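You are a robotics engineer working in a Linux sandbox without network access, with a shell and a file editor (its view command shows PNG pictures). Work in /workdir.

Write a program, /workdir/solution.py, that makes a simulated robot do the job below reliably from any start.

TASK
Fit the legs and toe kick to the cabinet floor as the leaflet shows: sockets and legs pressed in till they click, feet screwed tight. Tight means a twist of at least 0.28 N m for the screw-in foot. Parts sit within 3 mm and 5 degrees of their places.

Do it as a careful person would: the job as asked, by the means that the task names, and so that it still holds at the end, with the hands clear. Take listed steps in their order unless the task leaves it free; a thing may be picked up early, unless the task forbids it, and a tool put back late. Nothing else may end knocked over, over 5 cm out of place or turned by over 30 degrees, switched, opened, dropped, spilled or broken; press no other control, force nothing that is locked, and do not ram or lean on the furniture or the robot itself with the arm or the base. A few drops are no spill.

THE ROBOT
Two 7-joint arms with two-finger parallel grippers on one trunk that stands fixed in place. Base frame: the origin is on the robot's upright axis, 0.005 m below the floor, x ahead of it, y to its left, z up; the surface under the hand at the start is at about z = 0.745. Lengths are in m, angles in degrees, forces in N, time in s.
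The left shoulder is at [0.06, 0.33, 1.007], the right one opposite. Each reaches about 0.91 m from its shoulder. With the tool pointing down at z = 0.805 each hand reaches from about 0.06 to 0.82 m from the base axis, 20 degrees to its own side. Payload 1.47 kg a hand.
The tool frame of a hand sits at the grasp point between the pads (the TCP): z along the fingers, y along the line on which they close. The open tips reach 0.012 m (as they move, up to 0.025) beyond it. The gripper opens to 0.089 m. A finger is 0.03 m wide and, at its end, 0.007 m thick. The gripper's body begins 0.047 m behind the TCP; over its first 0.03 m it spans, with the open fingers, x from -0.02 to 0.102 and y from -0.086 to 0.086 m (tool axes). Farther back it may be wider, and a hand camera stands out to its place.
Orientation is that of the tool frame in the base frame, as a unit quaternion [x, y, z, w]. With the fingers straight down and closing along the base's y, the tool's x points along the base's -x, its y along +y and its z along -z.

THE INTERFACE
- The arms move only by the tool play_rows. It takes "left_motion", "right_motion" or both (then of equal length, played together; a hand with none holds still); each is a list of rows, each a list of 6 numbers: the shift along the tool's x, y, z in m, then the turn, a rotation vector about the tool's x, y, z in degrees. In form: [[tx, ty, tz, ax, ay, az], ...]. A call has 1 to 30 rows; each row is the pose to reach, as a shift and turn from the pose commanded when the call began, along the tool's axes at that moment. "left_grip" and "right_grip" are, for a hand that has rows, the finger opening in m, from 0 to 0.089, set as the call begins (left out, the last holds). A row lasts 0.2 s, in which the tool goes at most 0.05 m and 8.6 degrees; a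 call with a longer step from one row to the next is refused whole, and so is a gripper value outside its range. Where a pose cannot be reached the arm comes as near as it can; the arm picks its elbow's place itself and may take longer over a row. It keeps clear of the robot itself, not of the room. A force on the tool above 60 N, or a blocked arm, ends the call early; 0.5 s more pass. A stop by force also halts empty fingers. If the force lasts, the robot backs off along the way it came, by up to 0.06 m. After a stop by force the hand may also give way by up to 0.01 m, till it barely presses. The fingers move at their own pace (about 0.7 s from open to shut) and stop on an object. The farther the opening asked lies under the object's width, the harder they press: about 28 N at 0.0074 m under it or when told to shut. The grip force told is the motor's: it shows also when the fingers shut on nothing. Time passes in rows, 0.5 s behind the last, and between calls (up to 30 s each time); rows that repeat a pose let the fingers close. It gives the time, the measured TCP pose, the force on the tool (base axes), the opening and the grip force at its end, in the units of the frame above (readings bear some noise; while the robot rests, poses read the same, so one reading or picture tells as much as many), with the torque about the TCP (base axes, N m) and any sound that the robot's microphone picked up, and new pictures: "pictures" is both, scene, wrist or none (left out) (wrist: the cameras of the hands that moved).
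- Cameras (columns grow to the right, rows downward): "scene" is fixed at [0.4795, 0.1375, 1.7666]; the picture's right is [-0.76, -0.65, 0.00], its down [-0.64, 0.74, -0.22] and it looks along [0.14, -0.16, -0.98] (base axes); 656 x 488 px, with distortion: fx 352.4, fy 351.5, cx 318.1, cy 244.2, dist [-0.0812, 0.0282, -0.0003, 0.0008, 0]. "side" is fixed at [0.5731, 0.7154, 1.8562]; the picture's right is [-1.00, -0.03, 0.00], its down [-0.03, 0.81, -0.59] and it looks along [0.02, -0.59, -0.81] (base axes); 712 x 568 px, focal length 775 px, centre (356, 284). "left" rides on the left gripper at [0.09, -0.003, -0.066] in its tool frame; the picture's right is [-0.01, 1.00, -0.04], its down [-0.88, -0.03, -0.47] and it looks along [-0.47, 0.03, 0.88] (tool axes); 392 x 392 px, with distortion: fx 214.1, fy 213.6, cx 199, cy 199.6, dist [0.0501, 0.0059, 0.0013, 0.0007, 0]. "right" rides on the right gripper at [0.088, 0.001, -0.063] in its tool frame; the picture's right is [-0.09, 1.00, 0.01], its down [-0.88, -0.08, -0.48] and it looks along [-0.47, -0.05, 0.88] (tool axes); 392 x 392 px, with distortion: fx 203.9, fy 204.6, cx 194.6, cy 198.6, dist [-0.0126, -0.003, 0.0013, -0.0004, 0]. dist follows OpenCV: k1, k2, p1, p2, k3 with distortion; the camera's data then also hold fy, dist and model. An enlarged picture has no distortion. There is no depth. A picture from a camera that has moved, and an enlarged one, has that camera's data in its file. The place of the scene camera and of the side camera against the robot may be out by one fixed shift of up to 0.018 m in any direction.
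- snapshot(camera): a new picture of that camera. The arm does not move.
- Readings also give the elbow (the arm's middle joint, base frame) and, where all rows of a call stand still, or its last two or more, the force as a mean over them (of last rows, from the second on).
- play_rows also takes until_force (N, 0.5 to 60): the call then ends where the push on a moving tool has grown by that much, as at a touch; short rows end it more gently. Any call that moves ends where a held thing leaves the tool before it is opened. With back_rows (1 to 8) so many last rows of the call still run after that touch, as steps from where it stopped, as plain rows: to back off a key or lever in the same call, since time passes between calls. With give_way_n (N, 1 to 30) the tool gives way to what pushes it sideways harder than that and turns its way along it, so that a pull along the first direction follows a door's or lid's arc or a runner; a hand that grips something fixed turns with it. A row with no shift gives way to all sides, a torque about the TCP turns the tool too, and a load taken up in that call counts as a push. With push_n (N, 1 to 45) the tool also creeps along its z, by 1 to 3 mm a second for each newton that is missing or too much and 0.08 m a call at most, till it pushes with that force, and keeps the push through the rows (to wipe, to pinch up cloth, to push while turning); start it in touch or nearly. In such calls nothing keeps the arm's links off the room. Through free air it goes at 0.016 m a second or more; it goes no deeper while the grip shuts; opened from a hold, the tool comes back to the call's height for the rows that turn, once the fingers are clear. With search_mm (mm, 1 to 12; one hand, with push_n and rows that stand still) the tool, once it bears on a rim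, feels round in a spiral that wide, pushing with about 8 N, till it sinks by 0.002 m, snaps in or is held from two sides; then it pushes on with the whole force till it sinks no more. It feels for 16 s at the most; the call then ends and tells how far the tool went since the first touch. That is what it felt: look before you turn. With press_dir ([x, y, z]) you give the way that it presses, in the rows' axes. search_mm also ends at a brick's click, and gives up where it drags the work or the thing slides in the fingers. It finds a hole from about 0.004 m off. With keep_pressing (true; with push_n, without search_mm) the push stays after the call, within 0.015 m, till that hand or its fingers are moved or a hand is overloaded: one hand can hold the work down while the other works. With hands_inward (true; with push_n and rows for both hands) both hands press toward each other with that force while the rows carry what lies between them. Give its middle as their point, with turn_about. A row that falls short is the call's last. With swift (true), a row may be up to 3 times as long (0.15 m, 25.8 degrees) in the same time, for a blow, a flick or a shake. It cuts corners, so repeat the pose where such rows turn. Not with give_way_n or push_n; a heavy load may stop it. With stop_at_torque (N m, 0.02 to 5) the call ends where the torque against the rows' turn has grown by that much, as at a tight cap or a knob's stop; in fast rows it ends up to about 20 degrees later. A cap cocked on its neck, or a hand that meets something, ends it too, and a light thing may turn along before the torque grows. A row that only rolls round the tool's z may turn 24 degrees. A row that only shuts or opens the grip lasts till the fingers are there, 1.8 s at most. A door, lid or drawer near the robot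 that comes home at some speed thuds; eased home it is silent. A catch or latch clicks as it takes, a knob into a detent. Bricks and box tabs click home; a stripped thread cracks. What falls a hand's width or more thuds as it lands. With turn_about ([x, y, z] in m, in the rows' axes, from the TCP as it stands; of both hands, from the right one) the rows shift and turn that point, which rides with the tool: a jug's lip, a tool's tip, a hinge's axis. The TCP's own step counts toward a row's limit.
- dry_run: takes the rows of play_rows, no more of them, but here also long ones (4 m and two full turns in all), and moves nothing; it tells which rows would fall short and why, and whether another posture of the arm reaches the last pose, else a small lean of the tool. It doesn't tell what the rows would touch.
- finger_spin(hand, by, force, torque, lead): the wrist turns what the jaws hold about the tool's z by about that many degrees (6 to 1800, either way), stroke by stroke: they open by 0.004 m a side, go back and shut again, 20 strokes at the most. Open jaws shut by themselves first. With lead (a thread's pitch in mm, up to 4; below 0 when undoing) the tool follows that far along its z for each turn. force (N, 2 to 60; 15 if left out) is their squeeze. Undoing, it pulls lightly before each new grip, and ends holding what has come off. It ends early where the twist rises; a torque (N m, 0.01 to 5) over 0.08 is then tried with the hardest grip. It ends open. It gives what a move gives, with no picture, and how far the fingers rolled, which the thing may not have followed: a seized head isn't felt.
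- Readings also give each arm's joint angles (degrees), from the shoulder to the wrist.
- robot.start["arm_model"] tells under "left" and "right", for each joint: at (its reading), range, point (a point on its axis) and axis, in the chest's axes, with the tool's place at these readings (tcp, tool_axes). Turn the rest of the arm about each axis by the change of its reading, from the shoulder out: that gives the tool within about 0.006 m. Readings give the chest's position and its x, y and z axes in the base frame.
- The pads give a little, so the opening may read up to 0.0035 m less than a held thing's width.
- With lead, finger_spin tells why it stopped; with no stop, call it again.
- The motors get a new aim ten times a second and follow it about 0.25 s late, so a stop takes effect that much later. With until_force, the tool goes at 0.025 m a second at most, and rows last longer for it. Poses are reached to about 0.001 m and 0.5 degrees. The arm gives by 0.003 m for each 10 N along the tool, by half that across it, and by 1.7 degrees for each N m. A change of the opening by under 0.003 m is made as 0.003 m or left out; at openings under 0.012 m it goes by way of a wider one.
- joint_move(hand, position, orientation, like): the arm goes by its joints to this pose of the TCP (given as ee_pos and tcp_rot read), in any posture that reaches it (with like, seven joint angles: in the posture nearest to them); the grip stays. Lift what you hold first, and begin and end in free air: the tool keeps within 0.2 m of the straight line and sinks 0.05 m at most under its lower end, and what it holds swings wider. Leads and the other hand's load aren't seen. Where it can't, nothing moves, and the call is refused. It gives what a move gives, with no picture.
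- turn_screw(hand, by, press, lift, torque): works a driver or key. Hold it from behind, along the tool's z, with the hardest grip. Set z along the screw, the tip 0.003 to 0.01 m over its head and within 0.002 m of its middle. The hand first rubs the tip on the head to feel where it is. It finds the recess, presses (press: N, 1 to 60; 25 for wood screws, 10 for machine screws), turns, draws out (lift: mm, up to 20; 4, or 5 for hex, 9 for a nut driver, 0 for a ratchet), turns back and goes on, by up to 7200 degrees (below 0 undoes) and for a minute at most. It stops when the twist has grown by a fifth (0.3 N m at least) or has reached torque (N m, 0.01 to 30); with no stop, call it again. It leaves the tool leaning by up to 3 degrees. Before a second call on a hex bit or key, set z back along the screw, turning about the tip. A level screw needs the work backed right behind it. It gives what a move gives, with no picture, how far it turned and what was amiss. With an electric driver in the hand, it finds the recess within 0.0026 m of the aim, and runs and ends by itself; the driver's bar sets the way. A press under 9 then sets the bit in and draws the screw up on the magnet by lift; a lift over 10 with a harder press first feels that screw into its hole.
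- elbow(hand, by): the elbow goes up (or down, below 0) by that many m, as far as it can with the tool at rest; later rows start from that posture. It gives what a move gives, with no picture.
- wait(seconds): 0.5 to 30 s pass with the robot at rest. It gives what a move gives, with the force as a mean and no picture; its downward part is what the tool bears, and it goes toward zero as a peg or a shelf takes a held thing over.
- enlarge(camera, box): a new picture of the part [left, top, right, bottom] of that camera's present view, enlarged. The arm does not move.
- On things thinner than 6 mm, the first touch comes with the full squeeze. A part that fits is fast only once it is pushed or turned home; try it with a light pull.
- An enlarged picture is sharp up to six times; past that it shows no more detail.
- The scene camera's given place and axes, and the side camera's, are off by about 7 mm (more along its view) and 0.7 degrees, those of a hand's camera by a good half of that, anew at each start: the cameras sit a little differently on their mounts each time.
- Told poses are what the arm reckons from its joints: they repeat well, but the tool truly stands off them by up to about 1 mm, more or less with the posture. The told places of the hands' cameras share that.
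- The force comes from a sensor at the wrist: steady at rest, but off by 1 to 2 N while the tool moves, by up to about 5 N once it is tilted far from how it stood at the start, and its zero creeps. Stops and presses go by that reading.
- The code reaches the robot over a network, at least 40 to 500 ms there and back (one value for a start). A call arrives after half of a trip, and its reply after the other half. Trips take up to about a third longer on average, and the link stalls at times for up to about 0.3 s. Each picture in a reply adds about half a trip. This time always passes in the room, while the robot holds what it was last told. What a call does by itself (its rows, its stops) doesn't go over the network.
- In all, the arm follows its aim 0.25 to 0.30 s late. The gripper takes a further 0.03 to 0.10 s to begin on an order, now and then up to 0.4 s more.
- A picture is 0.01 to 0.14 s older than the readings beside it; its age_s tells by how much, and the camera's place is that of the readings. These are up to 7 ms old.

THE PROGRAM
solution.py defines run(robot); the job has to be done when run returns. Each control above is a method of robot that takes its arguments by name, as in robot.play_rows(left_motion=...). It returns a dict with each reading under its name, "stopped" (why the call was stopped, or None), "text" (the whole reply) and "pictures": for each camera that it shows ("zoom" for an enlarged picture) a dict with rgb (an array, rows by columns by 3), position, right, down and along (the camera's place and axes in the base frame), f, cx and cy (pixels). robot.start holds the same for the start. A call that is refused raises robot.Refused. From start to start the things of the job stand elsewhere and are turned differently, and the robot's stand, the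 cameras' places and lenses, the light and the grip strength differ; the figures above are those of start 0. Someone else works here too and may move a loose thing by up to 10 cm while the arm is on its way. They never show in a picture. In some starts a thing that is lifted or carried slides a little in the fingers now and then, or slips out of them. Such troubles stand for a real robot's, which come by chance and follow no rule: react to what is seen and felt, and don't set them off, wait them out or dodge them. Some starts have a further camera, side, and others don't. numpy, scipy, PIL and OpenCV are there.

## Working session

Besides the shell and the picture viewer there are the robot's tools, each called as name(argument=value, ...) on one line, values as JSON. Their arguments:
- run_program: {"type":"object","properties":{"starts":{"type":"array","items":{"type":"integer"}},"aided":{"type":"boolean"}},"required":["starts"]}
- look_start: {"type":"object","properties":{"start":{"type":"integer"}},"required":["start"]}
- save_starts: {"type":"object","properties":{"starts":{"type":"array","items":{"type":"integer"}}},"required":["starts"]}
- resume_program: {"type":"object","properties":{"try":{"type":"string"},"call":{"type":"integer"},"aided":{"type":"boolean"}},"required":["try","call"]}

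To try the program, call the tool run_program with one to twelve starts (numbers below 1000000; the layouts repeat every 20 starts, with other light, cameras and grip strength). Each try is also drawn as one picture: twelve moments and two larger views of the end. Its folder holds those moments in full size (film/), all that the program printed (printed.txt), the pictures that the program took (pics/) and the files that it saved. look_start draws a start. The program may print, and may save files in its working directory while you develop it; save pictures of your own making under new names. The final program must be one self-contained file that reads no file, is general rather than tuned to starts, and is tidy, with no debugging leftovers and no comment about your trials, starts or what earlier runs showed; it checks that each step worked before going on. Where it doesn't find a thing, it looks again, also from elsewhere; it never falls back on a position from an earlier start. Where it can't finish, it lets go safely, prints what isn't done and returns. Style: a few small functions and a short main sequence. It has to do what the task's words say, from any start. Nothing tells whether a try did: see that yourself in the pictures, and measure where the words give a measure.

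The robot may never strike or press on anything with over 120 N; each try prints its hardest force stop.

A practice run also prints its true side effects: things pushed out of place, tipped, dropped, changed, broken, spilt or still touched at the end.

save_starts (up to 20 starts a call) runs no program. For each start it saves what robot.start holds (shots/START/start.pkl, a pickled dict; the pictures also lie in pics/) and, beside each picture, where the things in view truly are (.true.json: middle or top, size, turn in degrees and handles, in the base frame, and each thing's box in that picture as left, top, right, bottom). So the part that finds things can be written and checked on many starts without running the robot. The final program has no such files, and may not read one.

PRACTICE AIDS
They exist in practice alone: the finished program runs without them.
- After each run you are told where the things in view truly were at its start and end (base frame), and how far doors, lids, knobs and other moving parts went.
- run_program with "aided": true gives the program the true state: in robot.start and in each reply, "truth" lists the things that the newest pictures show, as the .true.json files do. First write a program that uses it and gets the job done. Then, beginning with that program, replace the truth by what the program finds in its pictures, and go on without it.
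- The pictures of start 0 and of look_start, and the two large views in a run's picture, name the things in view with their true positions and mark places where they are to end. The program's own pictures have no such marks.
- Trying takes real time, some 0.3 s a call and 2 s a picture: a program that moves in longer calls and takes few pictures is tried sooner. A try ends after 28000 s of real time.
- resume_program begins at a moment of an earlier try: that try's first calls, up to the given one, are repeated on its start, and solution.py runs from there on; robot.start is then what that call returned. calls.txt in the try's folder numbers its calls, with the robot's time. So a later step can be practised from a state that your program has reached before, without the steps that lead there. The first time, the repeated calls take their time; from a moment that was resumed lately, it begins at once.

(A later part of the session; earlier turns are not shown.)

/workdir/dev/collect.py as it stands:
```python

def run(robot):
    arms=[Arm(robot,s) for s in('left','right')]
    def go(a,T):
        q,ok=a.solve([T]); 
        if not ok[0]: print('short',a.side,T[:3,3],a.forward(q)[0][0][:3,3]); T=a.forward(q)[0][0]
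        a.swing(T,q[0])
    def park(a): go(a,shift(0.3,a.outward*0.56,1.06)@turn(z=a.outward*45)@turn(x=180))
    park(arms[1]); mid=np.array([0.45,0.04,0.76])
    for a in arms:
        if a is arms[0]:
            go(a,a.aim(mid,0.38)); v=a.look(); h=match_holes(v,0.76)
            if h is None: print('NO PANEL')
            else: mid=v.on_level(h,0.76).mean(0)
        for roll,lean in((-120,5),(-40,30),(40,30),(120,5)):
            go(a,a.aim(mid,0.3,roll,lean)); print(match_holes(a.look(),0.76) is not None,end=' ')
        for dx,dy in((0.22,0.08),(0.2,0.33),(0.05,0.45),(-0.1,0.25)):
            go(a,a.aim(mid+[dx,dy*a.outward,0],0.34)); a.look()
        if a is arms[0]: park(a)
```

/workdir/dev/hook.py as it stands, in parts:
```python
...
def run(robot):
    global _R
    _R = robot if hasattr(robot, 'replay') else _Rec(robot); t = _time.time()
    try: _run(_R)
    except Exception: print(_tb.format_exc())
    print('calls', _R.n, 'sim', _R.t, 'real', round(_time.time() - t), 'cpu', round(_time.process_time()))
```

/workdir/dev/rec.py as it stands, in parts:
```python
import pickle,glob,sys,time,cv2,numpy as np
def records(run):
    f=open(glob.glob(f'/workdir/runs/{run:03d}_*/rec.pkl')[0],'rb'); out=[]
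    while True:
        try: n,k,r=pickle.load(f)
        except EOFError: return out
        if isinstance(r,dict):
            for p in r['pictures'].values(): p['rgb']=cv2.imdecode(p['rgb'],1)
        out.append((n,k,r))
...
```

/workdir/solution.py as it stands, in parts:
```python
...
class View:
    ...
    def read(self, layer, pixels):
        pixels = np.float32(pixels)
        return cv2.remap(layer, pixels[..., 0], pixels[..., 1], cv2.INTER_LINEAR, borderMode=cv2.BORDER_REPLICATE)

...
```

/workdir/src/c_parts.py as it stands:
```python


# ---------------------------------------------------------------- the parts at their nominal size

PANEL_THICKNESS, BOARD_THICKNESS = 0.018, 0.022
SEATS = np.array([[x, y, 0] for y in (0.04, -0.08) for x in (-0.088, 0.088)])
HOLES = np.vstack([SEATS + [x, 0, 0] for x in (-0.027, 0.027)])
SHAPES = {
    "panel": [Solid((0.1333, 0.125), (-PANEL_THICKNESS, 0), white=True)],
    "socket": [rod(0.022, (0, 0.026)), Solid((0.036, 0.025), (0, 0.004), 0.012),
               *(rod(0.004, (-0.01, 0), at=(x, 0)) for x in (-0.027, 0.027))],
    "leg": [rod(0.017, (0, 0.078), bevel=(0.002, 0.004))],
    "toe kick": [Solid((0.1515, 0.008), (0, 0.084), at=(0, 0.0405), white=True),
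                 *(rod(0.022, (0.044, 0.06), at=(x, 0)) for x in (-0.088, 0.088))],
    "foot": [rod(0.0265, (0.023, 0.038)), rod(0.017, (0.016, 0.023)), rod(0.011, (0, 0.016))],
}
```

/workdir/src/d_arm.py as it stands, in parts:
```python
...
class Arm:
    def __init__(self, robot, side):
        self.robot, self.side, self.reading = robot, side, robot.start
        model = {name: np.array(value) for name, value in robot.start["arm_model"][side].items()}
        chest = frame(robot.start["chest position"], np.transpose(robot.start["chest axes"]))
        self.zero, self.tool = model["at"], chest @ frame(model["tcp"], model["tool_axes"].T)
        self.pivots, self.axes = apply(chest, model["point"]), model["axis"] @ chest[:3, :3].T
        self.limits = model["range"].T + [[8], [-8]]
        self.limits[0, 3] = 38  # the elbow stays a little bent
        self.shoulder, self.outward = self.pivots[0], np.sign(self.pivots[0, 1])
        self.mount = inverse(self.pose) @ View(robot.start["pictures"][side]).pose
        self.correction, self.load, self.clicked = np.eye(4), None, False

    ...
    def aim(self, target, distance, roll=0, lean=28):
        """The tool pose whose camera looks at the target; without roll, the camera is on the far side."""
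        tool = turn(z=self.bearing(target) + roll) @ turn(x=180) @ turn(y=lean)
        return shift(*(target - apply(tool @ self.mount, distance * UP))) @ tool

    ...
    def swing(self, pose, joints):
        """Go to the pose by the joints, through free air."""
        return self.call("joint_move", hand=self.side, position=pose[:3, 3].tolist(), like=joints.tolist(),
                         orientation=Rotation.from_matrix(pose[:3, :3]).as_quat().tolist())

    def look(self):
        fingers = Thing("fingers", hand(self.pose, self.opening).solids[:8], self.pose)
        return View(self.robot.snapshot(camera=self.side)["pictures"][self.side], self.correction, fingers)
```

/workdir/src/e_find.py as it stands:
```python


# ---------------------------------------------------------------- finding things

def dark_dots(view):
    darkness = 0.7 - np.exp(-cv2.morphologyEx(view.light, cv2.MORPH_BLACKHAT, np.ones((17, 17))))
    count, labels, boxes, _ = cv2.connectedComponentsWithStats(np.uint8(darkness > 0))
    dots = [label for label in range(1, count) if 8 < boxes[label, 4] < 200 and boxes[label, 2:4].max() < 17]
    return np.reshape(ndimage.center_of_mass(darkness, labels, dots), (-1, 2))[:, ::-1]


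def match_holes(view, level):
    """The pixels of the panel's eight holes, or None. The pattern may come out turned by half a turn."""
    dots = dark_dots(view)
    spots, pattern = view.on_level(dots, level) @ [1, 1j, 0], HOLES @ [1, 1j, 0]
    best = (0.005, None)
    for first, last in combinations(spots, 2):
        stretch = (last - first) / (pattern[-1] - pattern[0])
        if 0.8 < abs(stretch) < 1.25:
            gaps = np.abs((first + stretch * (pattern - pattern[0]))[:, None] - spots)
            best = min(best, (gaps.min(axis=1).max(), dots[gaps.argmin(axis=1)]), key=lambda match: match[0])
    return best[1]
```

View /workdir/v/a.png

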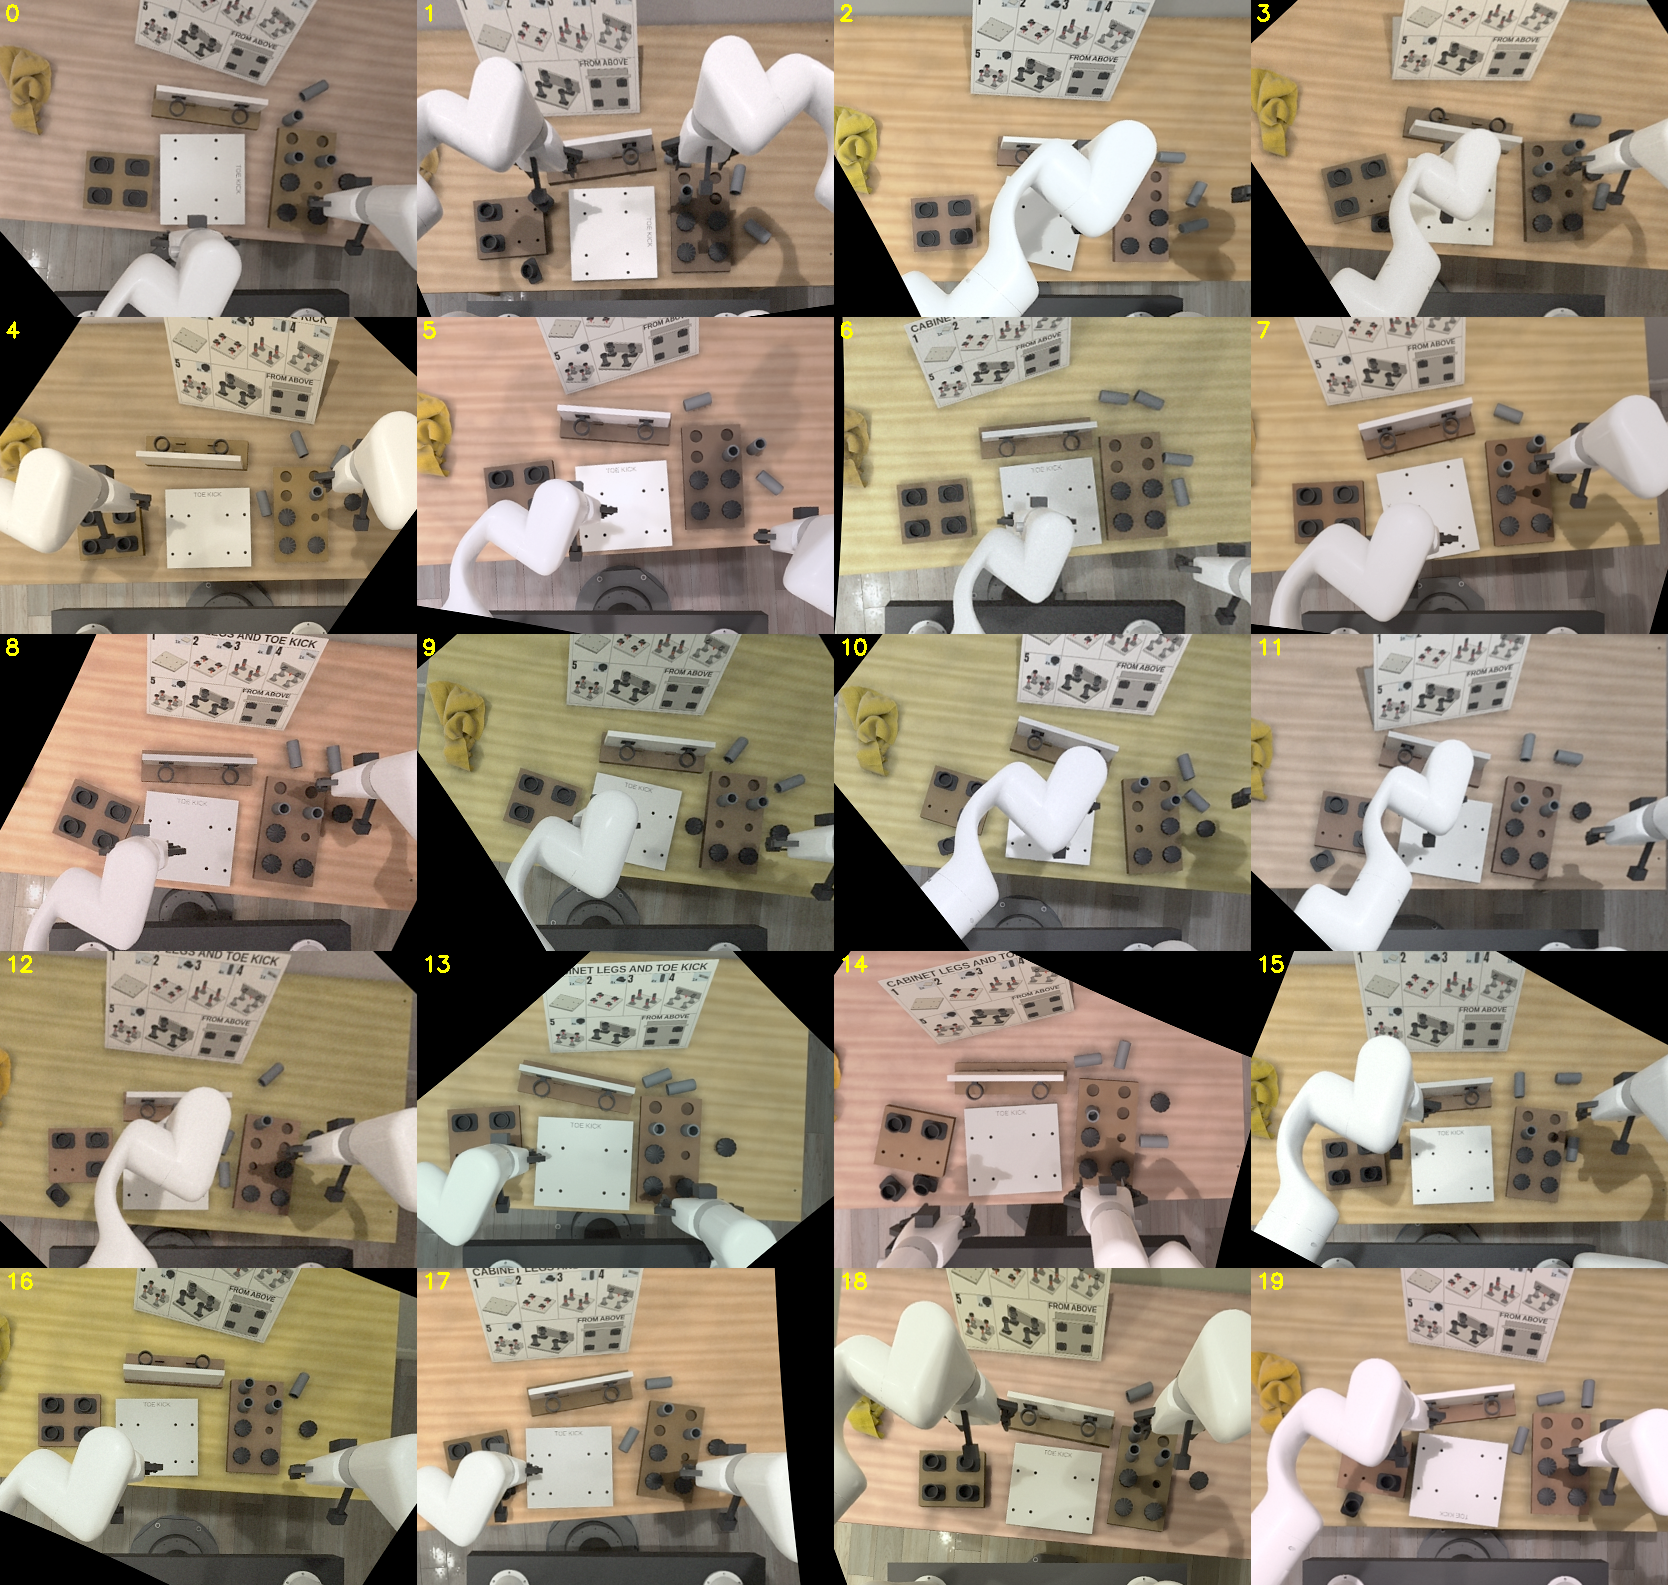

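```bash
cd /workdir && rm v/a.png && sed -i "s/hasattr(robot, 'replay')/hasattr(type(robot), 'replay')/" dev/hook.py && python3 - <<'E'
s=open('src/d_arm.py').read()
s=s.replace("self.limits[0, 3] = 38  # the elbow stays a little bent","self.limits[:, 3] = 38, 155  # the elbow is neither stretched nor folded")
open('src/d_arm.py','w').write(s)
s=open('dev/collect.py').read()
s=s.replace("""for dx,dy in((0.22,0.08),(0.2,0.33),(0.05,0.45),(-0.1,0.25)):
            go(a,a.aim(mid+[dx,dy*a.outward,0],0.34)); a.look()""","""for dx,dy,roll,lean in((0.2,0.08,0,28),(0.17,0.33,0,28),(0.03,0.38,70,10),(-0.05,0.27,-100,10)):
            go(a,a.aim(mid+[dx,dy*a.outward,0],0.34,roll*a.outward,lean)); a.look()""")
s=s.replace("        a.swing(T,q[0])","        try: a.swing(T,q[0])\n        except robot.Refused: print(q)")
open('dev/collect.py','w').write(s)
s=open('dev/rec.py').read()
s=s.replace("""def records(run):
    f=open(glob.glob(f'/workdir/runs/{run:03d}_*/rec.pkl')[0],'rb')""","""def records(start):
    f=open(sorted(glob.glob(f'/workdir/runs/*_start{start}/rec.pkl'))[-1],'rb')""")
open('dev/rec.py','w').write(s)
E
cat src/*.py dev/collect.py dev/hook.py > solution.py
```

```text
(no output)
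```

run_program(starts=[34,21,23], aided=true)

```text
start 34: the program ran to its end; ended at 62 s after 36 calls; force stops 0; side effects: none; picture: runs/015_start34/film.png
truly, at the start (base frame, m): cabinet floor panel middle [0.469, 0.07, 0.758], turned -87.0 degrees; toe kick middle [0.664, 0.075, 0.814], turned -90.0 degrees; leg socket middle [0.553, 0.405, 0.779], turned 79.0 degrees; leg socket middle [0.531, 0.3, 0.779], turned 79.0 degrees; leg socket middle [0.355, 0.429, 0.767], turned -133.0 degrees; leg socket middle [0.364, 0.33, 0.767], turned -117.0 degrees; cabinet leg middle [0.582, -0.163, 0.793], turned 160.0 degrees; cabinet leg middle [0.49, -0.345, 0.766], turned 88.0 degrees; cabinet leg middle [0.732, -0.153, 0.766], turned -82.0 degrees; cabinet leg middle [0.747, -0.255, 0.766], turned 165.0 degrees; screw-in foot middle [0.419, -0.151, 0.774], turned 6.0 degrees; screw-in foot middle [0.413, -0.244, 0.774], turned -16.0 degrees; screw-in foot middle [0.51, -0.157, 0.774], turned -45.0 degrees; screw-in foot middle [0.608, -0.362, 0.768], turned 73.0 degrees; leg socket parts board middle [0.496, 0.362, 0.76], turned -101.0 degrees; leg parts board middle [0.517, -0.204, 0.76], turned -94.0 degrees
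truly, at the end (base frame, m): cabinet floor panel middle [0.469, 0.07, 0.758], turned -87.0 degrees; toe kick middle [0.664, 0.075, 0.814], turned -90.0 degrees; leg socket middle [0.553, 0.405, 0.779], turned 79.0 degrees; leg socket middle [0.531, 0.3, 0.779], turned 79.0 degrees; leg socket middle [0.355, 0.429, 0.767], turned -133.0 degrees; leg socket middle [0.364, 0.33, 0.767], turned -117.0 degrees; cabinet leg middle [0.582, -0.163, 0.793], turned 160.0 degrees; cabinet leg middle [0.49, -0.345, 0.766], turned 88.0 degrees; cabinet leg middle [0.732, -0.153, 0.766], turned -82.0 degrees; cabinet leg middle [0.747, -0.255, 0.766], turned 165.0 degrees; screw-in foot middle [0.419, -0.151, 0.774], turned 6.0 degrees; screw-in foot middle [0.413, -0.244, 0.774], turned -16.0 degrees; screw-in foot middle [0.51, -0.157, 0.774], turned -45.0 degrees; screw-in foot middle [0.608, -0.362, 0.768], turned 73.0 degrees; leg parts board middle [0.517, -0.204, 0.76], turned -94.0 degrees; leg socket parts board middle [0.496, 0.362, 0.76], turned -101.0 degrees
True True False True True True True True calls 36 sim 61.9 real 42 cpu 1

start 21: the program ran to its end; ended at 68 s after 36 calls; force stops 0; side effects: none; picture: runs/015_start21/film.png
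truly, at the start (base frame, m): cabinet floor panel middle [0.361, 0.011, 0.755], turned -178.0 degrees; toe kick middle [0.563, 0.045, 0.812], turned -82.0 degrees; leg socket middle [0.422, 0.376, 0.777], turned 94.0 degrees; leg socket middle [0.461, 0.224, 0.777], turned -131.0 degrees; leg socket middle [0.33, 0.369, 0.777], turned 94.0 degrees; leg socket middle [0.265, 0.258, 0.77], turned 29.0 degrees; cabinet leg middle [0.46, -0.203, 0.79], turned -62.0 degrees; cabinet leg middle [0.366, -0.419, 0.764], turned 51.0 degrees; cabinet leg middle [0.519, -0.362, 0.764], turned -12.0 degrees; cabinet leg middle [0.583, -0.184, 0.764], turned 76.0 degrees; screw-in foot middle [0.298, -0.205, 0.772], turned -82.0 degrees; screw-in foot middle [0.299, -0.297, 0.772], turned 118.0 degrees; screw-in foot middle [0.388, -0.204, 0.772], turned -45.0 degrees; screw-in foot middle [0.39, -0.296, 0.772], turned 93.0 degrees; leg parts board middle [0.399, -0.25, 0.757], turned -89.0 degrees; leg socket parts board middle [0.381, 0.319, 0.757], turned -86.0 degrees
truly, at the end (base frame, m): cabinet floor panel middle [0.361, 0.011, 0.755], turned -178.0 degrees; toe kick middle [0.563, 0.045, 0.812], turned -82.0 degrees; leg socket middle [0.422, 0.376, 0.777], turned 94.0 degrees; leg socket middle [0.461, 0.224, 0.777], turned -131.0 degrees; leg socket middle [0.33, 0.369, 0.777], turned 94.0 degrees; leg socket middle [0.265, 0.258, 0.77], turned 29.0 degrees; cabinet leg middle [0.46, -0.203, 0.79], turned -62.0 degrees; cabinet leg middle [0.366, -0.419, 0.764], turned 51.0 degrees; cabinet leg middle [0.519, -0.362, 0.764], turned -12.0 degrees; cabinet leg middle [0.583, -0.184, 0.764], turned 76.0 degrees; screw-in foot middle [0.298, -0.205, 0.772],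 turned -82.0 degrees; screw-in foot middle [0.299, -0.297, 0.772], turned 118.0 degrees; screw-in foot middle [0.388, -0.204, 0.772], turned -45.0 degrees; screw-in foot middle [0.39, -0.296, 0.772], turned 93.0 degrees; leg parts board middle [0.399, -0.25, 0.757], turned -89.0 degrees; leg socket parts board middle [0.381, 0.319, 0.757], turned -86.0 degrees
True short left [0.3342 0.09   0.9517] [0.3354 0.0896 0.9525]
True True True True True True True calls 36 sim 67.2 real 46 cpu 1

start 23: the program ran to its end; ended at 61 s after 36 calls; force stops 0; side effects: none; picture: runs/015_start23/film.png
truly, at the start (base frame, m): cabinet floor panel middle [0.441, 0.01, 0.739], turned -92.0 degrees; toe kick middle [0.653, -0.017, 0.795], turned 81.0 degrees; leg socket middle [0.508, 0.345, 0.76], turned 104.0 degrees; leg socket middle [0.534, 0.244, 0.76], turned 104.0 degrees; leg socket middle [0.421, 0.323, 0.76], turned 104.0 degrees; leg socket middle [0.371, 0.212, 0.748], turned 90.0 degrees; cabinet leg middle [0.535, -0.252, 0.773], turned 130.0 degrees; cabinet leg middle [0.46, -0.445, 0.747], turned 168.0 degrees; cabinet leg middle [0.691, -0.394, 0.747], turned 84.0 degrees; cabinet leg middle [0.599, -0.34, 0.773], turned 164.0 degrees; screw-in foot middle [0.376, -0.258, 0.755], turned -47.0 degrees; screw-in foot middle [0.38, -0.349, 0.755], turned -61.0 degrees; screw-in foot middle [0.464, -0.255, 0.755], turned -61.0 degrees; screw-in foot middle [0.532, -0.413, 0.749], turned -11.0 degrees; leg parts board middle [0.476, -0.299, 0.741], turned -88.0 degrees; toe kick parts board middle [0.658, -0.011, 0.748], turned -99.0 degrees
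truly, at the end (base frame, m): cabinet floor panel middle [0.441, 0.01, 0.739], turned -92.0 degrees; toe kick middle [0.653, -0.017, 0.795], turned 81.0 degrees; leg socket middle [0.508, 0.345, 0.76], turned 104.0 degrees; leg socket middle [0.534, 0.244, 0.76], turned 104.0 degrees; leg socket middle [0.421, 0.323, 0.76], turned 104.0 degrees; leg socket middle [0.371, 0.212, 0.748], turned 90.0 degrees; cabinet leg middle [0.535, -0.252, 0.773], turned 130.0 degrees; cabinet leg middle [0.46, -0.445, 0.747], turned 168.0 degrees; cabinet leg middle [0.691, -0.394, 0.747], turned 84.0 degrees; cabinet leg middle [0.599, -0.34, 0.773], turned 164.0 degrees; screw-in foot middle [0.376, -0.258, 0.755], turned -47.0 degrees; screw-in foot middle [0.38, -0.349, 0.755], turned -61.0 degrees; screw-in foot middle [0.464, -0.255, 0.755], turned -61.0 degrees; screw-in foot middle [0.532, -0.413, 0.749], turned -11.0 degrees; leg parts board middle [0.476, -0.299, 0.741], turned -88.0 degrees; toe kick parts board middle [0.658, -0.011, 0.748], turned -99.0 degrees
True True True True True True True True calls 36 sim 60.8 real 43 cpu 1
```

```bash
cd /workdir; python3 dev/rec.py 34
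```

```text
(no output)
```

View /workdir/v/a.png

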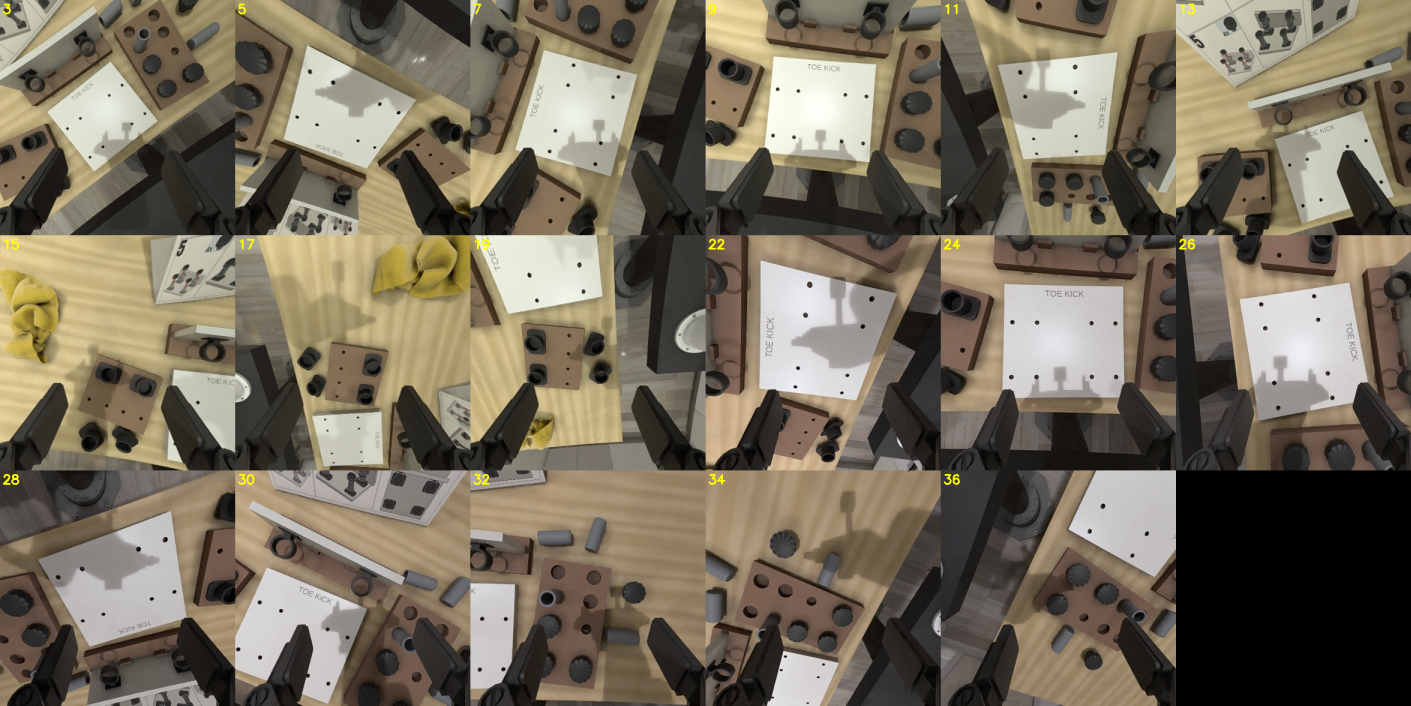

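run_program(starts=[22,26,29,31,33,36,20], aided=true)

```text
start 22: the program ran to its end; ended at 73 s after 36 calls; force stops 0; side effects: none; picture: runs/016_start22/film.png
truly, at the start (base frame, m): cabinet floor panel middle [0.389, -0.017, 0.758], turned -103.0 degrees; toe kick middle [0.584, -0.042, 0.809], turned -92.0 degrees; leg socket middle [0.426, 0.318, 0.777], turned 94.0 degrees; leg socket middle [0.433, 0.22, 0.777], turned 94.0 degrees; leg socket middle [0.342, 0.312, 0.777], turned 94.0 degrees; leg socket middle [0.349, 0.214, 0.777], turned 94.0 degrees; cabinet leg middle [0.478, -0.486, 0.765], turned 153.0 degrees; cabinet leg middle [0.384, -0.477, 0.765], turned 104.0 degrees; cabinet leg middle [0.631, -0.304, 0.765], turned -36.0 degrees; cabinet leg middle [0.589, -0.408, 0.765], turned 87.0 degrees; screw-in foot middle [0.324, -0.279, 0.773], turned 126.0 degrees; screw-in foot middle [0.325, -0.364, 0.773], turned 139.0 degrees; screw-in foot middle [0.404, -0.214, 0.767], turned -118.0 degrees; screw-in foot middle [0.407, -0.363, 0.773], turned 2.0 degrees; leg parts board middle [0.416, -0.321, 0.76], turned -90.0 degrees; toe kick parts board middle [0.599, -0.042, 0.766], turned -92.0 degrees
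truly, at the end (base frame, m): cabinet floor panel middle [0.389, -0.017, 0.758], turned -103.0 degrees; toe kick middle [0.584, -0.042, 0.809], turned -92.0 degrees; leg socket middle [0.426, 0.318, 0.777], turned 94.0 degrees; leg socket middle [0.433, 0.22, 0.777], turned 94.0 degrees; leg socket middle [0.342, 0.312, 0.777], turned 94.0 degrees; leg socket middle [0.349, 0.214, 0.777], turned 94.0 degrees; cabinet leg middle [0.478, -0.486, 0.765], turned 153.0 degrees; cabinet leg middle [0.384, -0.477, 0.765], turned 104.0 degrees; cabinet leg middle [0.631, -0.304, 0.765], turned -36.0 degrees; cabinet leg middle [0.589, -0.408, 0.765], turned 87.0 degrees; screw-in foot middle [0.324, -0.279, 0.773], turned 126.0 degrees; screw-in foot middle [0.325, -0.364, 0.773], turned 139.0 degrees; screw-in foot middle [0.404, -0.214, 0.767], turned -118.0 degrees; screw-in foot middle [0.407, -0.363, 0.773], turned 2.0 degrees; leg parts board middle [0.416, -0.321, 0.76], turned -90.0 degrees; yellow cloth middle [0.591, 0.54, 0.772], its own corners [[0.491, 0.482, 0.75], [0.59, 0.515, 0.75], [0.715, 0.626, 0.75], [0.574, 0.479, 0.75]], 25% lying open
True True True True True True True True calls 36 sim 72.2 real 50 cpu 1

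start 26: the program ran to its end; ended at 56 s after 36 calls; force stops 0; side effects: none; picture: runs/016_start26/film.png
truly, at the start (base frame, m): cabinet floor panel middle [0.475, -0.044, 0.757], turned -83.0 degrees; toe kick middle [0.663, 0.0, 0.815], turned -84.0 degrees; leg socket middle [0.501, 0.366, 0.779], turned 96.0 degrees; leg socket middle [0.512, 0.257, 0.779], turned 96.0 degrees; leg socket middle [0.406, 0.357, 0.779], turned 96.0 degrees; leg socket middle [0.417, 0.247, 0.779], turned 96.0 degrees; cabinet leg middle [0.516, -0.436, 0.765], turned -166.0 degrees; cabinet leg middle [0.615, -0.425, 0.765], turned 83.0 degrees; cabinet leg middle [0.802, -0.233, 0.765], turned 82.0 degrees; cabinet leg middle [0.794, -0.34, 0.765], turned -113.0 degrees; screw-in foot middle [0.427, -0.255, 0.773], turned 115.0 degrees; screw-in foot middle [0.435, -0.35, 0.773], turned 88.0 degrees; screw-in foot middle [0.519, -0.248, 0.773], turned 133.0 degrees; screw-in foot middle [0.527, -0.342, 0.773], turned 131.0 degrees; leg parts board middle [0.534, -0.294, 0.759], turned -85.0 degrees; leg socket parts board middle [0.459, 0.307, 0.759], turned -84.0 degrees
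truly, at the end (base frame, m): cabinet floor panel middle [0.475, -0.044, 0.757], turned -83.0 degrees; toe kick middle [0.663, 0.0, 0.815], turned -84.0 degrees; leg socket middle [0.501, 0.366, 0.779], turned 96.0 degrees; leg socket middle [0.512, 0.257, 0.779], turned 96.0 degrees; leg socket middle [0.406, 0.357, 0.779], turned 96.0 degrees; leg socket middle [0.417, 0.247, 0.779], turned 96.0 degrees; cabinet leg middle [0.516, -0.436, 0.765], turned -166.0 degrees; cabinet leg middle [0.615, -0.425, 0.765], turned 83.0 degrees; cabinet leg middle [0.802, -0.233, 0.765], turned 82.0 degrees; cabinet leg middle [0.794, -0.34, 0.765], turned -113.0 degrees; screw-in foot middle [0.427, -0.255, 0.773], turned 115.0 degrees; screw-in foot middle [0.435, -0.35, 0.773], turned 88.0 degrees; screw-in foot middle [0.519, -0.248, 0.773], turned 133.0 degrees; screw-in foot middle [0.527, -0.342, 0.773], turned 131.0 degrees; leg parts board middle [0.534, -0.294, 0.759], turned -85.0 degrees; leg socket parts board middle [0.459, 0.307, 0.759], turned -84.0 degrees
False True True False True True True True calls 36 sim 56.0 real 40 cpu 1

start 29: the program ran to its end; ended at 55 s after 36 calls; force stops 0; side effects: none; picture: runs/016_start29/film.png
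truly, at the start (base frame, m): cabinet floor panel middle [0.491, -0.044, 0.743], turned -103.0 degrees; toe kick middle [0.685, -0.109, 0.797], turned -96.0 degrees; leg socket middle [0.6, 0.257, 0.764], turned 71.0 degrees; leg socket middle [0.568, 0.16, 0.764], turned 71.0 degrees; leg socket middle [0.516, 0.285, 0.764], turned 71.0 degrees; leg socket middle [0.409, 0.178, 0.752], turned 71.0 degrees; cabinet leg middle [0.551, -0.318, 0.777], turned 90.0 degrees; cabinet leg middle [0.541, -0.407, 0.777], turned -58.0 degrees; cabinet leg middle [0.606, -0.525, 0.751], turned -68.0 degrees; cabinet leg middle [0.707, -0.362, 0.751], turned -38.0 degrees; screw-in foot middle [0.396, -0.3, 0.759], turned 65.0 degrees; screw-in foot middle [0.386, -0.389, 0.759], turned 150.0 degrees; screw-in foot middle [0.477, -0.228, 0.753], turned 7.0 degrees; screw-in foot middle [0.454, -0.487, 0.753], turned 133.0 degrees; leg parts board middle [0.487, -0.356, 0.745], turned -97.0 degrees; leg socket parts board middle [0.542, 0.223, 0.745], turned -109.0 degrees
truly, at the end (base frame, m): cabinet floor panel middle [0.491, -0.044, 0.743], turned -103.0 degrees; toe kick middle [0.685, -0.109, 0.797], turned -96.0 degrees; leg socket middle [0.6, 0.257, 0.764], turned 71.0 degrees; leg socket middle [0.568, 0.16, 0.764], turned 71.0 degrees; leg socket middle [0.516, 0.285, 0.764], turned 71.0 degrees; leg socket middle [0.409, 0.178, 0.752], turned 71.0 degrees; cabinet leg middle [0.551, -0.318, 0.777], turned 90.0 degrees; cabinet leg middle [0.541, -0.407, 0.777], turned -58.0 degrees; cabinet leg middle [0.606, -0.525, 0.751], turned -68.0 degrees; cabinet leg middle [0.707, -0.362, 0.751], turned -38.0 degrees; screw-in foot middle [0.396, -0.3, 0.759],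 turned 65.0 degrees; screw-in foot middle [0.386, -0.389, 0.759], turned 150.0 degrees; screw-in foot middle [0.477, -0.228, 0.753], turned 7.0 degrees; screw-in foot middle [0.454, -0.487, 0.753], turned 133.0 degrees; leg parts board middle [0.487, -0.356, 0.745], turned -97.0 degrees; toe kick parts board middle [0.7, -0.11, 0.752], turned -96.0 degrees
True True False True True True True True calls 36 sim 54.6 real 38 cpu 1

start 31: the program ran to its end; ended at 61 s after 36 calls; force stops 0; side effects: none; picture: runs/016_start31/film.png
truly, at the start (base frame, m): cabinet floor panel middle [0.445, 0.014, 0.749], turned -99.0 degrees; toe kick middle [0.657, 0.052, 0.802], turned -103.0 degrees; leg socket middle [0.537, 0.338, 0.769], turned 80.0 degrees; leg socket middle [0.519, 0.238, 0.769], turned 80.0 degrees; leg socket middle [0.372, 0.381, 0.757], turned 119.0 degrees; leg socket middle [0.433, 0.253, 0.769], turned 80.0 degrees; cabinet leg middle [0.533, -0.204, 0.782], turned 97.0 degrees; cabinet leg middle [0.519, -0.29, 0.782], turned -116.0 degrees; cabinet leg middle [0.712, -0.241, 0.756], turned -11.0 degrees; cabinet leg middle [0.683, -0.364, 0.756], turned -101.0 degrees; screw-in foot middle [0.381, -0.178, 0.764], turned 23.0 degrees; screw-in foot middle [0.367, -0.265, 0.764], turned 28.0 degrees; screw-in foot middle [0.466, -0.192, 0.764], turned 9.0 degrees; screw-in foot middle [0.517, -0.397, 0.758], turned 61.0 degrees; leg parts board middle [0.468, -0.237, 0.751], turned -100.0 degrees; leg socket parts board middle [0.485, 0.296, 0.751], turned -100.0 degrees
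truly, at the end (base frame, m): cabinet floor panel middle [0.445, 0.014, 0.749], turned -99.0 degrees; toe kick middle [0.657, 0.052, 0.802], turned -103.0 degrees; leg socket middle [0.537, 0.338, 0.769], turned 80.0 degrees; leg socket middle [0.519, 0.238, 0.769], turned 80.0 degrees; leg socket middle [0.372, 0.381, 0.757], turned 119.0 degrees; leg socket middle [0.433, 0.253, 0.769], turned 80.0 degrees; cabinet leg middle [0.533, -0.204, 0.782], turned 97.0 degrees; cabinet leg middle [0.519, -0.29, 0.782], turned -116.0 degrees; cabinet leg middle [0.712, -0.241, 0.756], turned -11.0 degrees; cabinet leg middle [0.683, -0.364, 0.756], turned -101.0 degrees; screw-in foot middle [0.381, -0.178, 0.764], turned 23.0 degrees; screw-in foot middle [0.367, -0.265, 0.764], turned 28.0 degrees; screw-in foot middle [0.466, -0.192, 0.764], turned 9.0 degrees; screw-in foot middle [0.517, -0.397, 0.758], turned 61.0 degrees; leg parts board middle [0.468, -0.237, 0.751], turned -100.0 degrees; leg socket parts board middle [0.485, 0.296, 0.751], turned -100.0 degrees
True True True True True True True True calls 36 sim 60.5 real 44 cpu 1

start 33: the program ran to its end; ended at 59 s after 36 calls; force stops 0; side effects: none; picture: runs/016_start33/film.png
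truly, at the start (base frame, m): cabinet floor panel middle [0.418, 0.091, 0.756], turned -93.0 degrees; toe kick middle [0.632, 0.116, 0.815], turned -102.0 degrees; leg socket middle [0.542, 0.446, 0.778], turned 93.0 degrees; leg socket middle [0.548, 0.335, 0.778], turned 93.0 degrees; leg socket middle [0.351, 0.459, 0.766], turned -28.0 degrees; leg socket middle [0.452, 0.329, 0.778], turned 93.0 degrees; cabinet leg middle [0.521, -0.122, 0.792], turned 116.0 degrees; cabinet leg middle [0.516, -0.218, 0.792], turned -4.0 degrees; cabinet leg middle [0.647, -0.204, 0.764], turned 101.0 degrees; cabinet leg middle [0.674, -0.131, 0.764], turned -69.0 degrees; screw-in foot middle [0.352, -0.113, 0.773], turned -179.0 degrees; screw-in foot middle [0.347, -0.21, 0.773], turned 111.0 degrees; screw-in foot middle [0.446, -0.118, 0.773], turned 120.0 degrees; screw-in foot middle [0.465, -0.333, 0.767], turned 126.0 degrees; leg parts board middle [0.455, -0.167, 0.758], turned -93.0 degrees; leg socket parts board middle [0.497, 0.388, 0.758], turned -87.0 degrees
truly, at the end (base frame, m): cabinet floor panel middle [0.418, 0.091, 0.756], turned -93.0 degrees; toe kick middle [0.632, 0.116, 0.815], turned -102.0 degrees; leg socket middle [0.542, 0.446, 0.778], turned 93.0 degrees; leg socket middle [0.548, 0.335, 0.778], turned 93.0 degrees; leg socket middle [0.351, 0.459, 0.766], turned -28.0 degrees; leg socket middle [0.452, 0.329, 0.778], turned 93.0 degrees; cabinet leg middle [0.521, -0.122, 0.792], turned 116.0 degrees; cabinet leg middle [0.516, -0.218, 0.792], turned -4.0 degrees; cabinet leg middle [0.647, -0.204, 0.764], turned 101.0 degrees; cabinet leg middle [0.674, -0.131, 0.764], turned -69.0 degrees; screw-in foot middle [0.352, -0.113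, 0.773], turned -179.0 degrees; screw-in foot middle [0.347, -0.21, 0.773], turned 111.0 degrees; screw-in foot middle [0.446, -0.118, 0.773], turned 120.0 degrees; screw-in foot middle [0.465, -0.333, 0.767], turned 126.0 degrees; leg parts board middle [0.455, -0.167, 0.758], turned -93.0 degrees; leg socket parts board middle [0.497, 0.388, 0.758], turned -87.0 degrees
True True short left [0.3537 0.1096 0.9547] [0.3546 0.1082 0.9556]
False True True True True True calls 36 sim 58.5 real 41 cpu 1

start 36: the program ran to its end; ended at 58 s after 36 calls; force stops 0; side effects: none; picture: runs/016_start36/film.png
truly, at the start (base frame, m): cabinet floor panel middle [0.534, 0.124, 0.739], turned -90.0 degrees; toe kick middle [0.736, 0.078, 0.791], turned 87.0 degrees; leg socket middle [0.626, 0.442, 0.758], turned 90.0 degrees; leg socket middle [0.626, 0.343, 0.758], turned 90.0 degrees; leg socket middle [0.541, 0.442, 0.758], turned 90.0 degrees; leg socket middle [0.541, 0.344, 0.758], turned 90.0 degrees; cabinet leg middle [0.627, -0.139, 0.771], turned 154.0 degrees; cabinet leg middle [0.623, -0.224, 0.771], turned -20.0 degrees; cabinet leg middle [0.684, -0.141, 0.771], turned 145.0 degrees; cabinet leg middle [0.697, -0.315, 0.746], turned -28.0 degrees; screw-in foot middle [0.477, -0.133, 0.754], turned 18.0 degrees; screw-in foot middle [0.474, -0.218, 0.754], turned 40.0 degrees; screw-in foot middle [0.561, -0.136, 0.754], turned 82.0 degrees; screw-in foot middle [0.561, -0.338, 0.748], turned 102.0 degrees; leg parts board middle [0.568, -0.179, 0.74], turned -92.0 degrees; leg socket parts board middle [0.584, 0.393, 0.74], turned -90.0 degrees
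truly, at the end (base frame, m): cabinet floor panel middle [0.534, 0.124, 0.739], turned -90.0 degrees; toe kick middle [0.736, 0.078, 0.791], turned 87.0 degrees; leg socket middle [0.626, 0.442, 0.758], turned 90.0 degrees; leg socket middle [0.626, 0.343, 0.758], turned 90.0 degrees; leg socket middle [0.541, 0.442, 0.758], turned 90.0 degrees; leg socket middle [0.541, 0.344, 0.758], turned 90.0 degrees; cabinet leg middle [0.627, -0.139, 0.771], turned 154.0 degrees; cabinet leg middle [0.623, -0.224, 0.771], turned -20.0 degrees; cabinet leg middle [0.684, -0.141, 0.771], turned 145.0 degrees; cabinet leg middle [0.697, -0.315, 0.746], turned -28.0 degrees; screw-in foot middle [0.477, -0.133, 0.754], turned 18.0 degrees; screw-in foot middle [0.474, -0.218, 0.754], turned 40.0 degrees; screw-in foot middle [0.561, -0.136, 0.754], turned 82.0 degrees; screw-in foot middle [0.561, -0.338, 0.748], turned 102.0 degrees; leg parts board middle [0.568, -0.179, 0.74], turned -92.0 degrees
True True True True True True True True calls 36 sim 57.3 real 41 cpu 1

start 20: the program ran to its end; ended at 67 s after 36 calls; force stops 0; side effects: none; picture: runs/016_start20/film.png
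truly, at the start (base frame, m): cabinet floor panel middle [0.521, -0.009, 0.754], turned 180.0 degrees; toe kick middle [0.723, -0.021, 0.81], turned -98.0 degrees; leg socket middle [0.565, 0.294, 0.775], turned 86.0 degrees; leg socket middle [0.557, 0.187, 0.775], turned 86.0 degrees; leg socket middle [0.473, 0.3, 0.775], turned 86.0 degrees; leg socket middle [0.465, 0.194, 0.775], turned 86.0 degrees; cabinet leg middle [0.581, -0.273, 0.789], turned -148.0 degrees; cabinet leg middle [0.572, -0.364, 0.789], turned 157.0 degrees; cabinet leg middle [0.7, -0.273, 0.785], turned -85.0 degrees; cabinet leg middle [0.794, -0.344, 0.762], turned -152.0 degrees; screw-in foot middle [0.421, -0.256, 0.77], turned -57.0 degrees; screw-in foot middle [0.411, -0.347, 0.77], turned 114.0 degrees; screw-in foot middle [0.51, -0.265, 0.77], turned 157.0 degrees; screw-in foot middle [0.509, -0.443, 0.764], turned 48.0 degrees; leg parts board middle [0.515, -0.312, 0.756], turned -96.0 degrees; leg socket parts board middle [0.515, 0.244, 0.756], turned -94.0 degrees
truly, at the end (base frame, m): cabinet floor panel middle [0.521, -0.009, 0.754], turned 180.0 degrees; toe kick middle [0.723, -0.021, 0.81], turned -98.0 degrees; leg socket middle [0.565, 0.294, 0.775], turned 86.0 degrees; leg socket middle [0.557, 0.187, 0.775], turned 86.0 degrees; leg socket middle [0.473, 0.3, 0.775], turned 86.0 degrees; leg socket middle [0.465, 0.194, 0.775], turned 86.0 degrees; cabinet leg middle [0.581, -0.273, 0.789], turned -148.0 degrees; cabinet leg middle [0.572, -0.364, 0.789], turned 157.0 degrees; cabinet leg middle [0.7, -0.273, 0.785], turned -85.0 degrees; cabinet leg middle [0.794, -0.344, 0.762], turned -152.0 degrees; screw-in foot middle [0.421, -0.256, 0.77],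 turned -57.0 degrees; screw-in foot middle [0.411, -0.347, 0.77], turned 114.0 degrees; screw-in foot middle [0.51, -0.265, 0.77], turned 157.0 degrees; screw-in foot middle [0.509, -0.443, 0.764], turned 48.0 degrees; leg parts board middle [0.515, -0.312, 0.756], turned -96.0 degrees; toe kick parts board middle [0.738, -0.023, 0.763], turned -98.0 degrees
True True True True True True True True calls 36 sim 66.8 real 45 cpu 1
```

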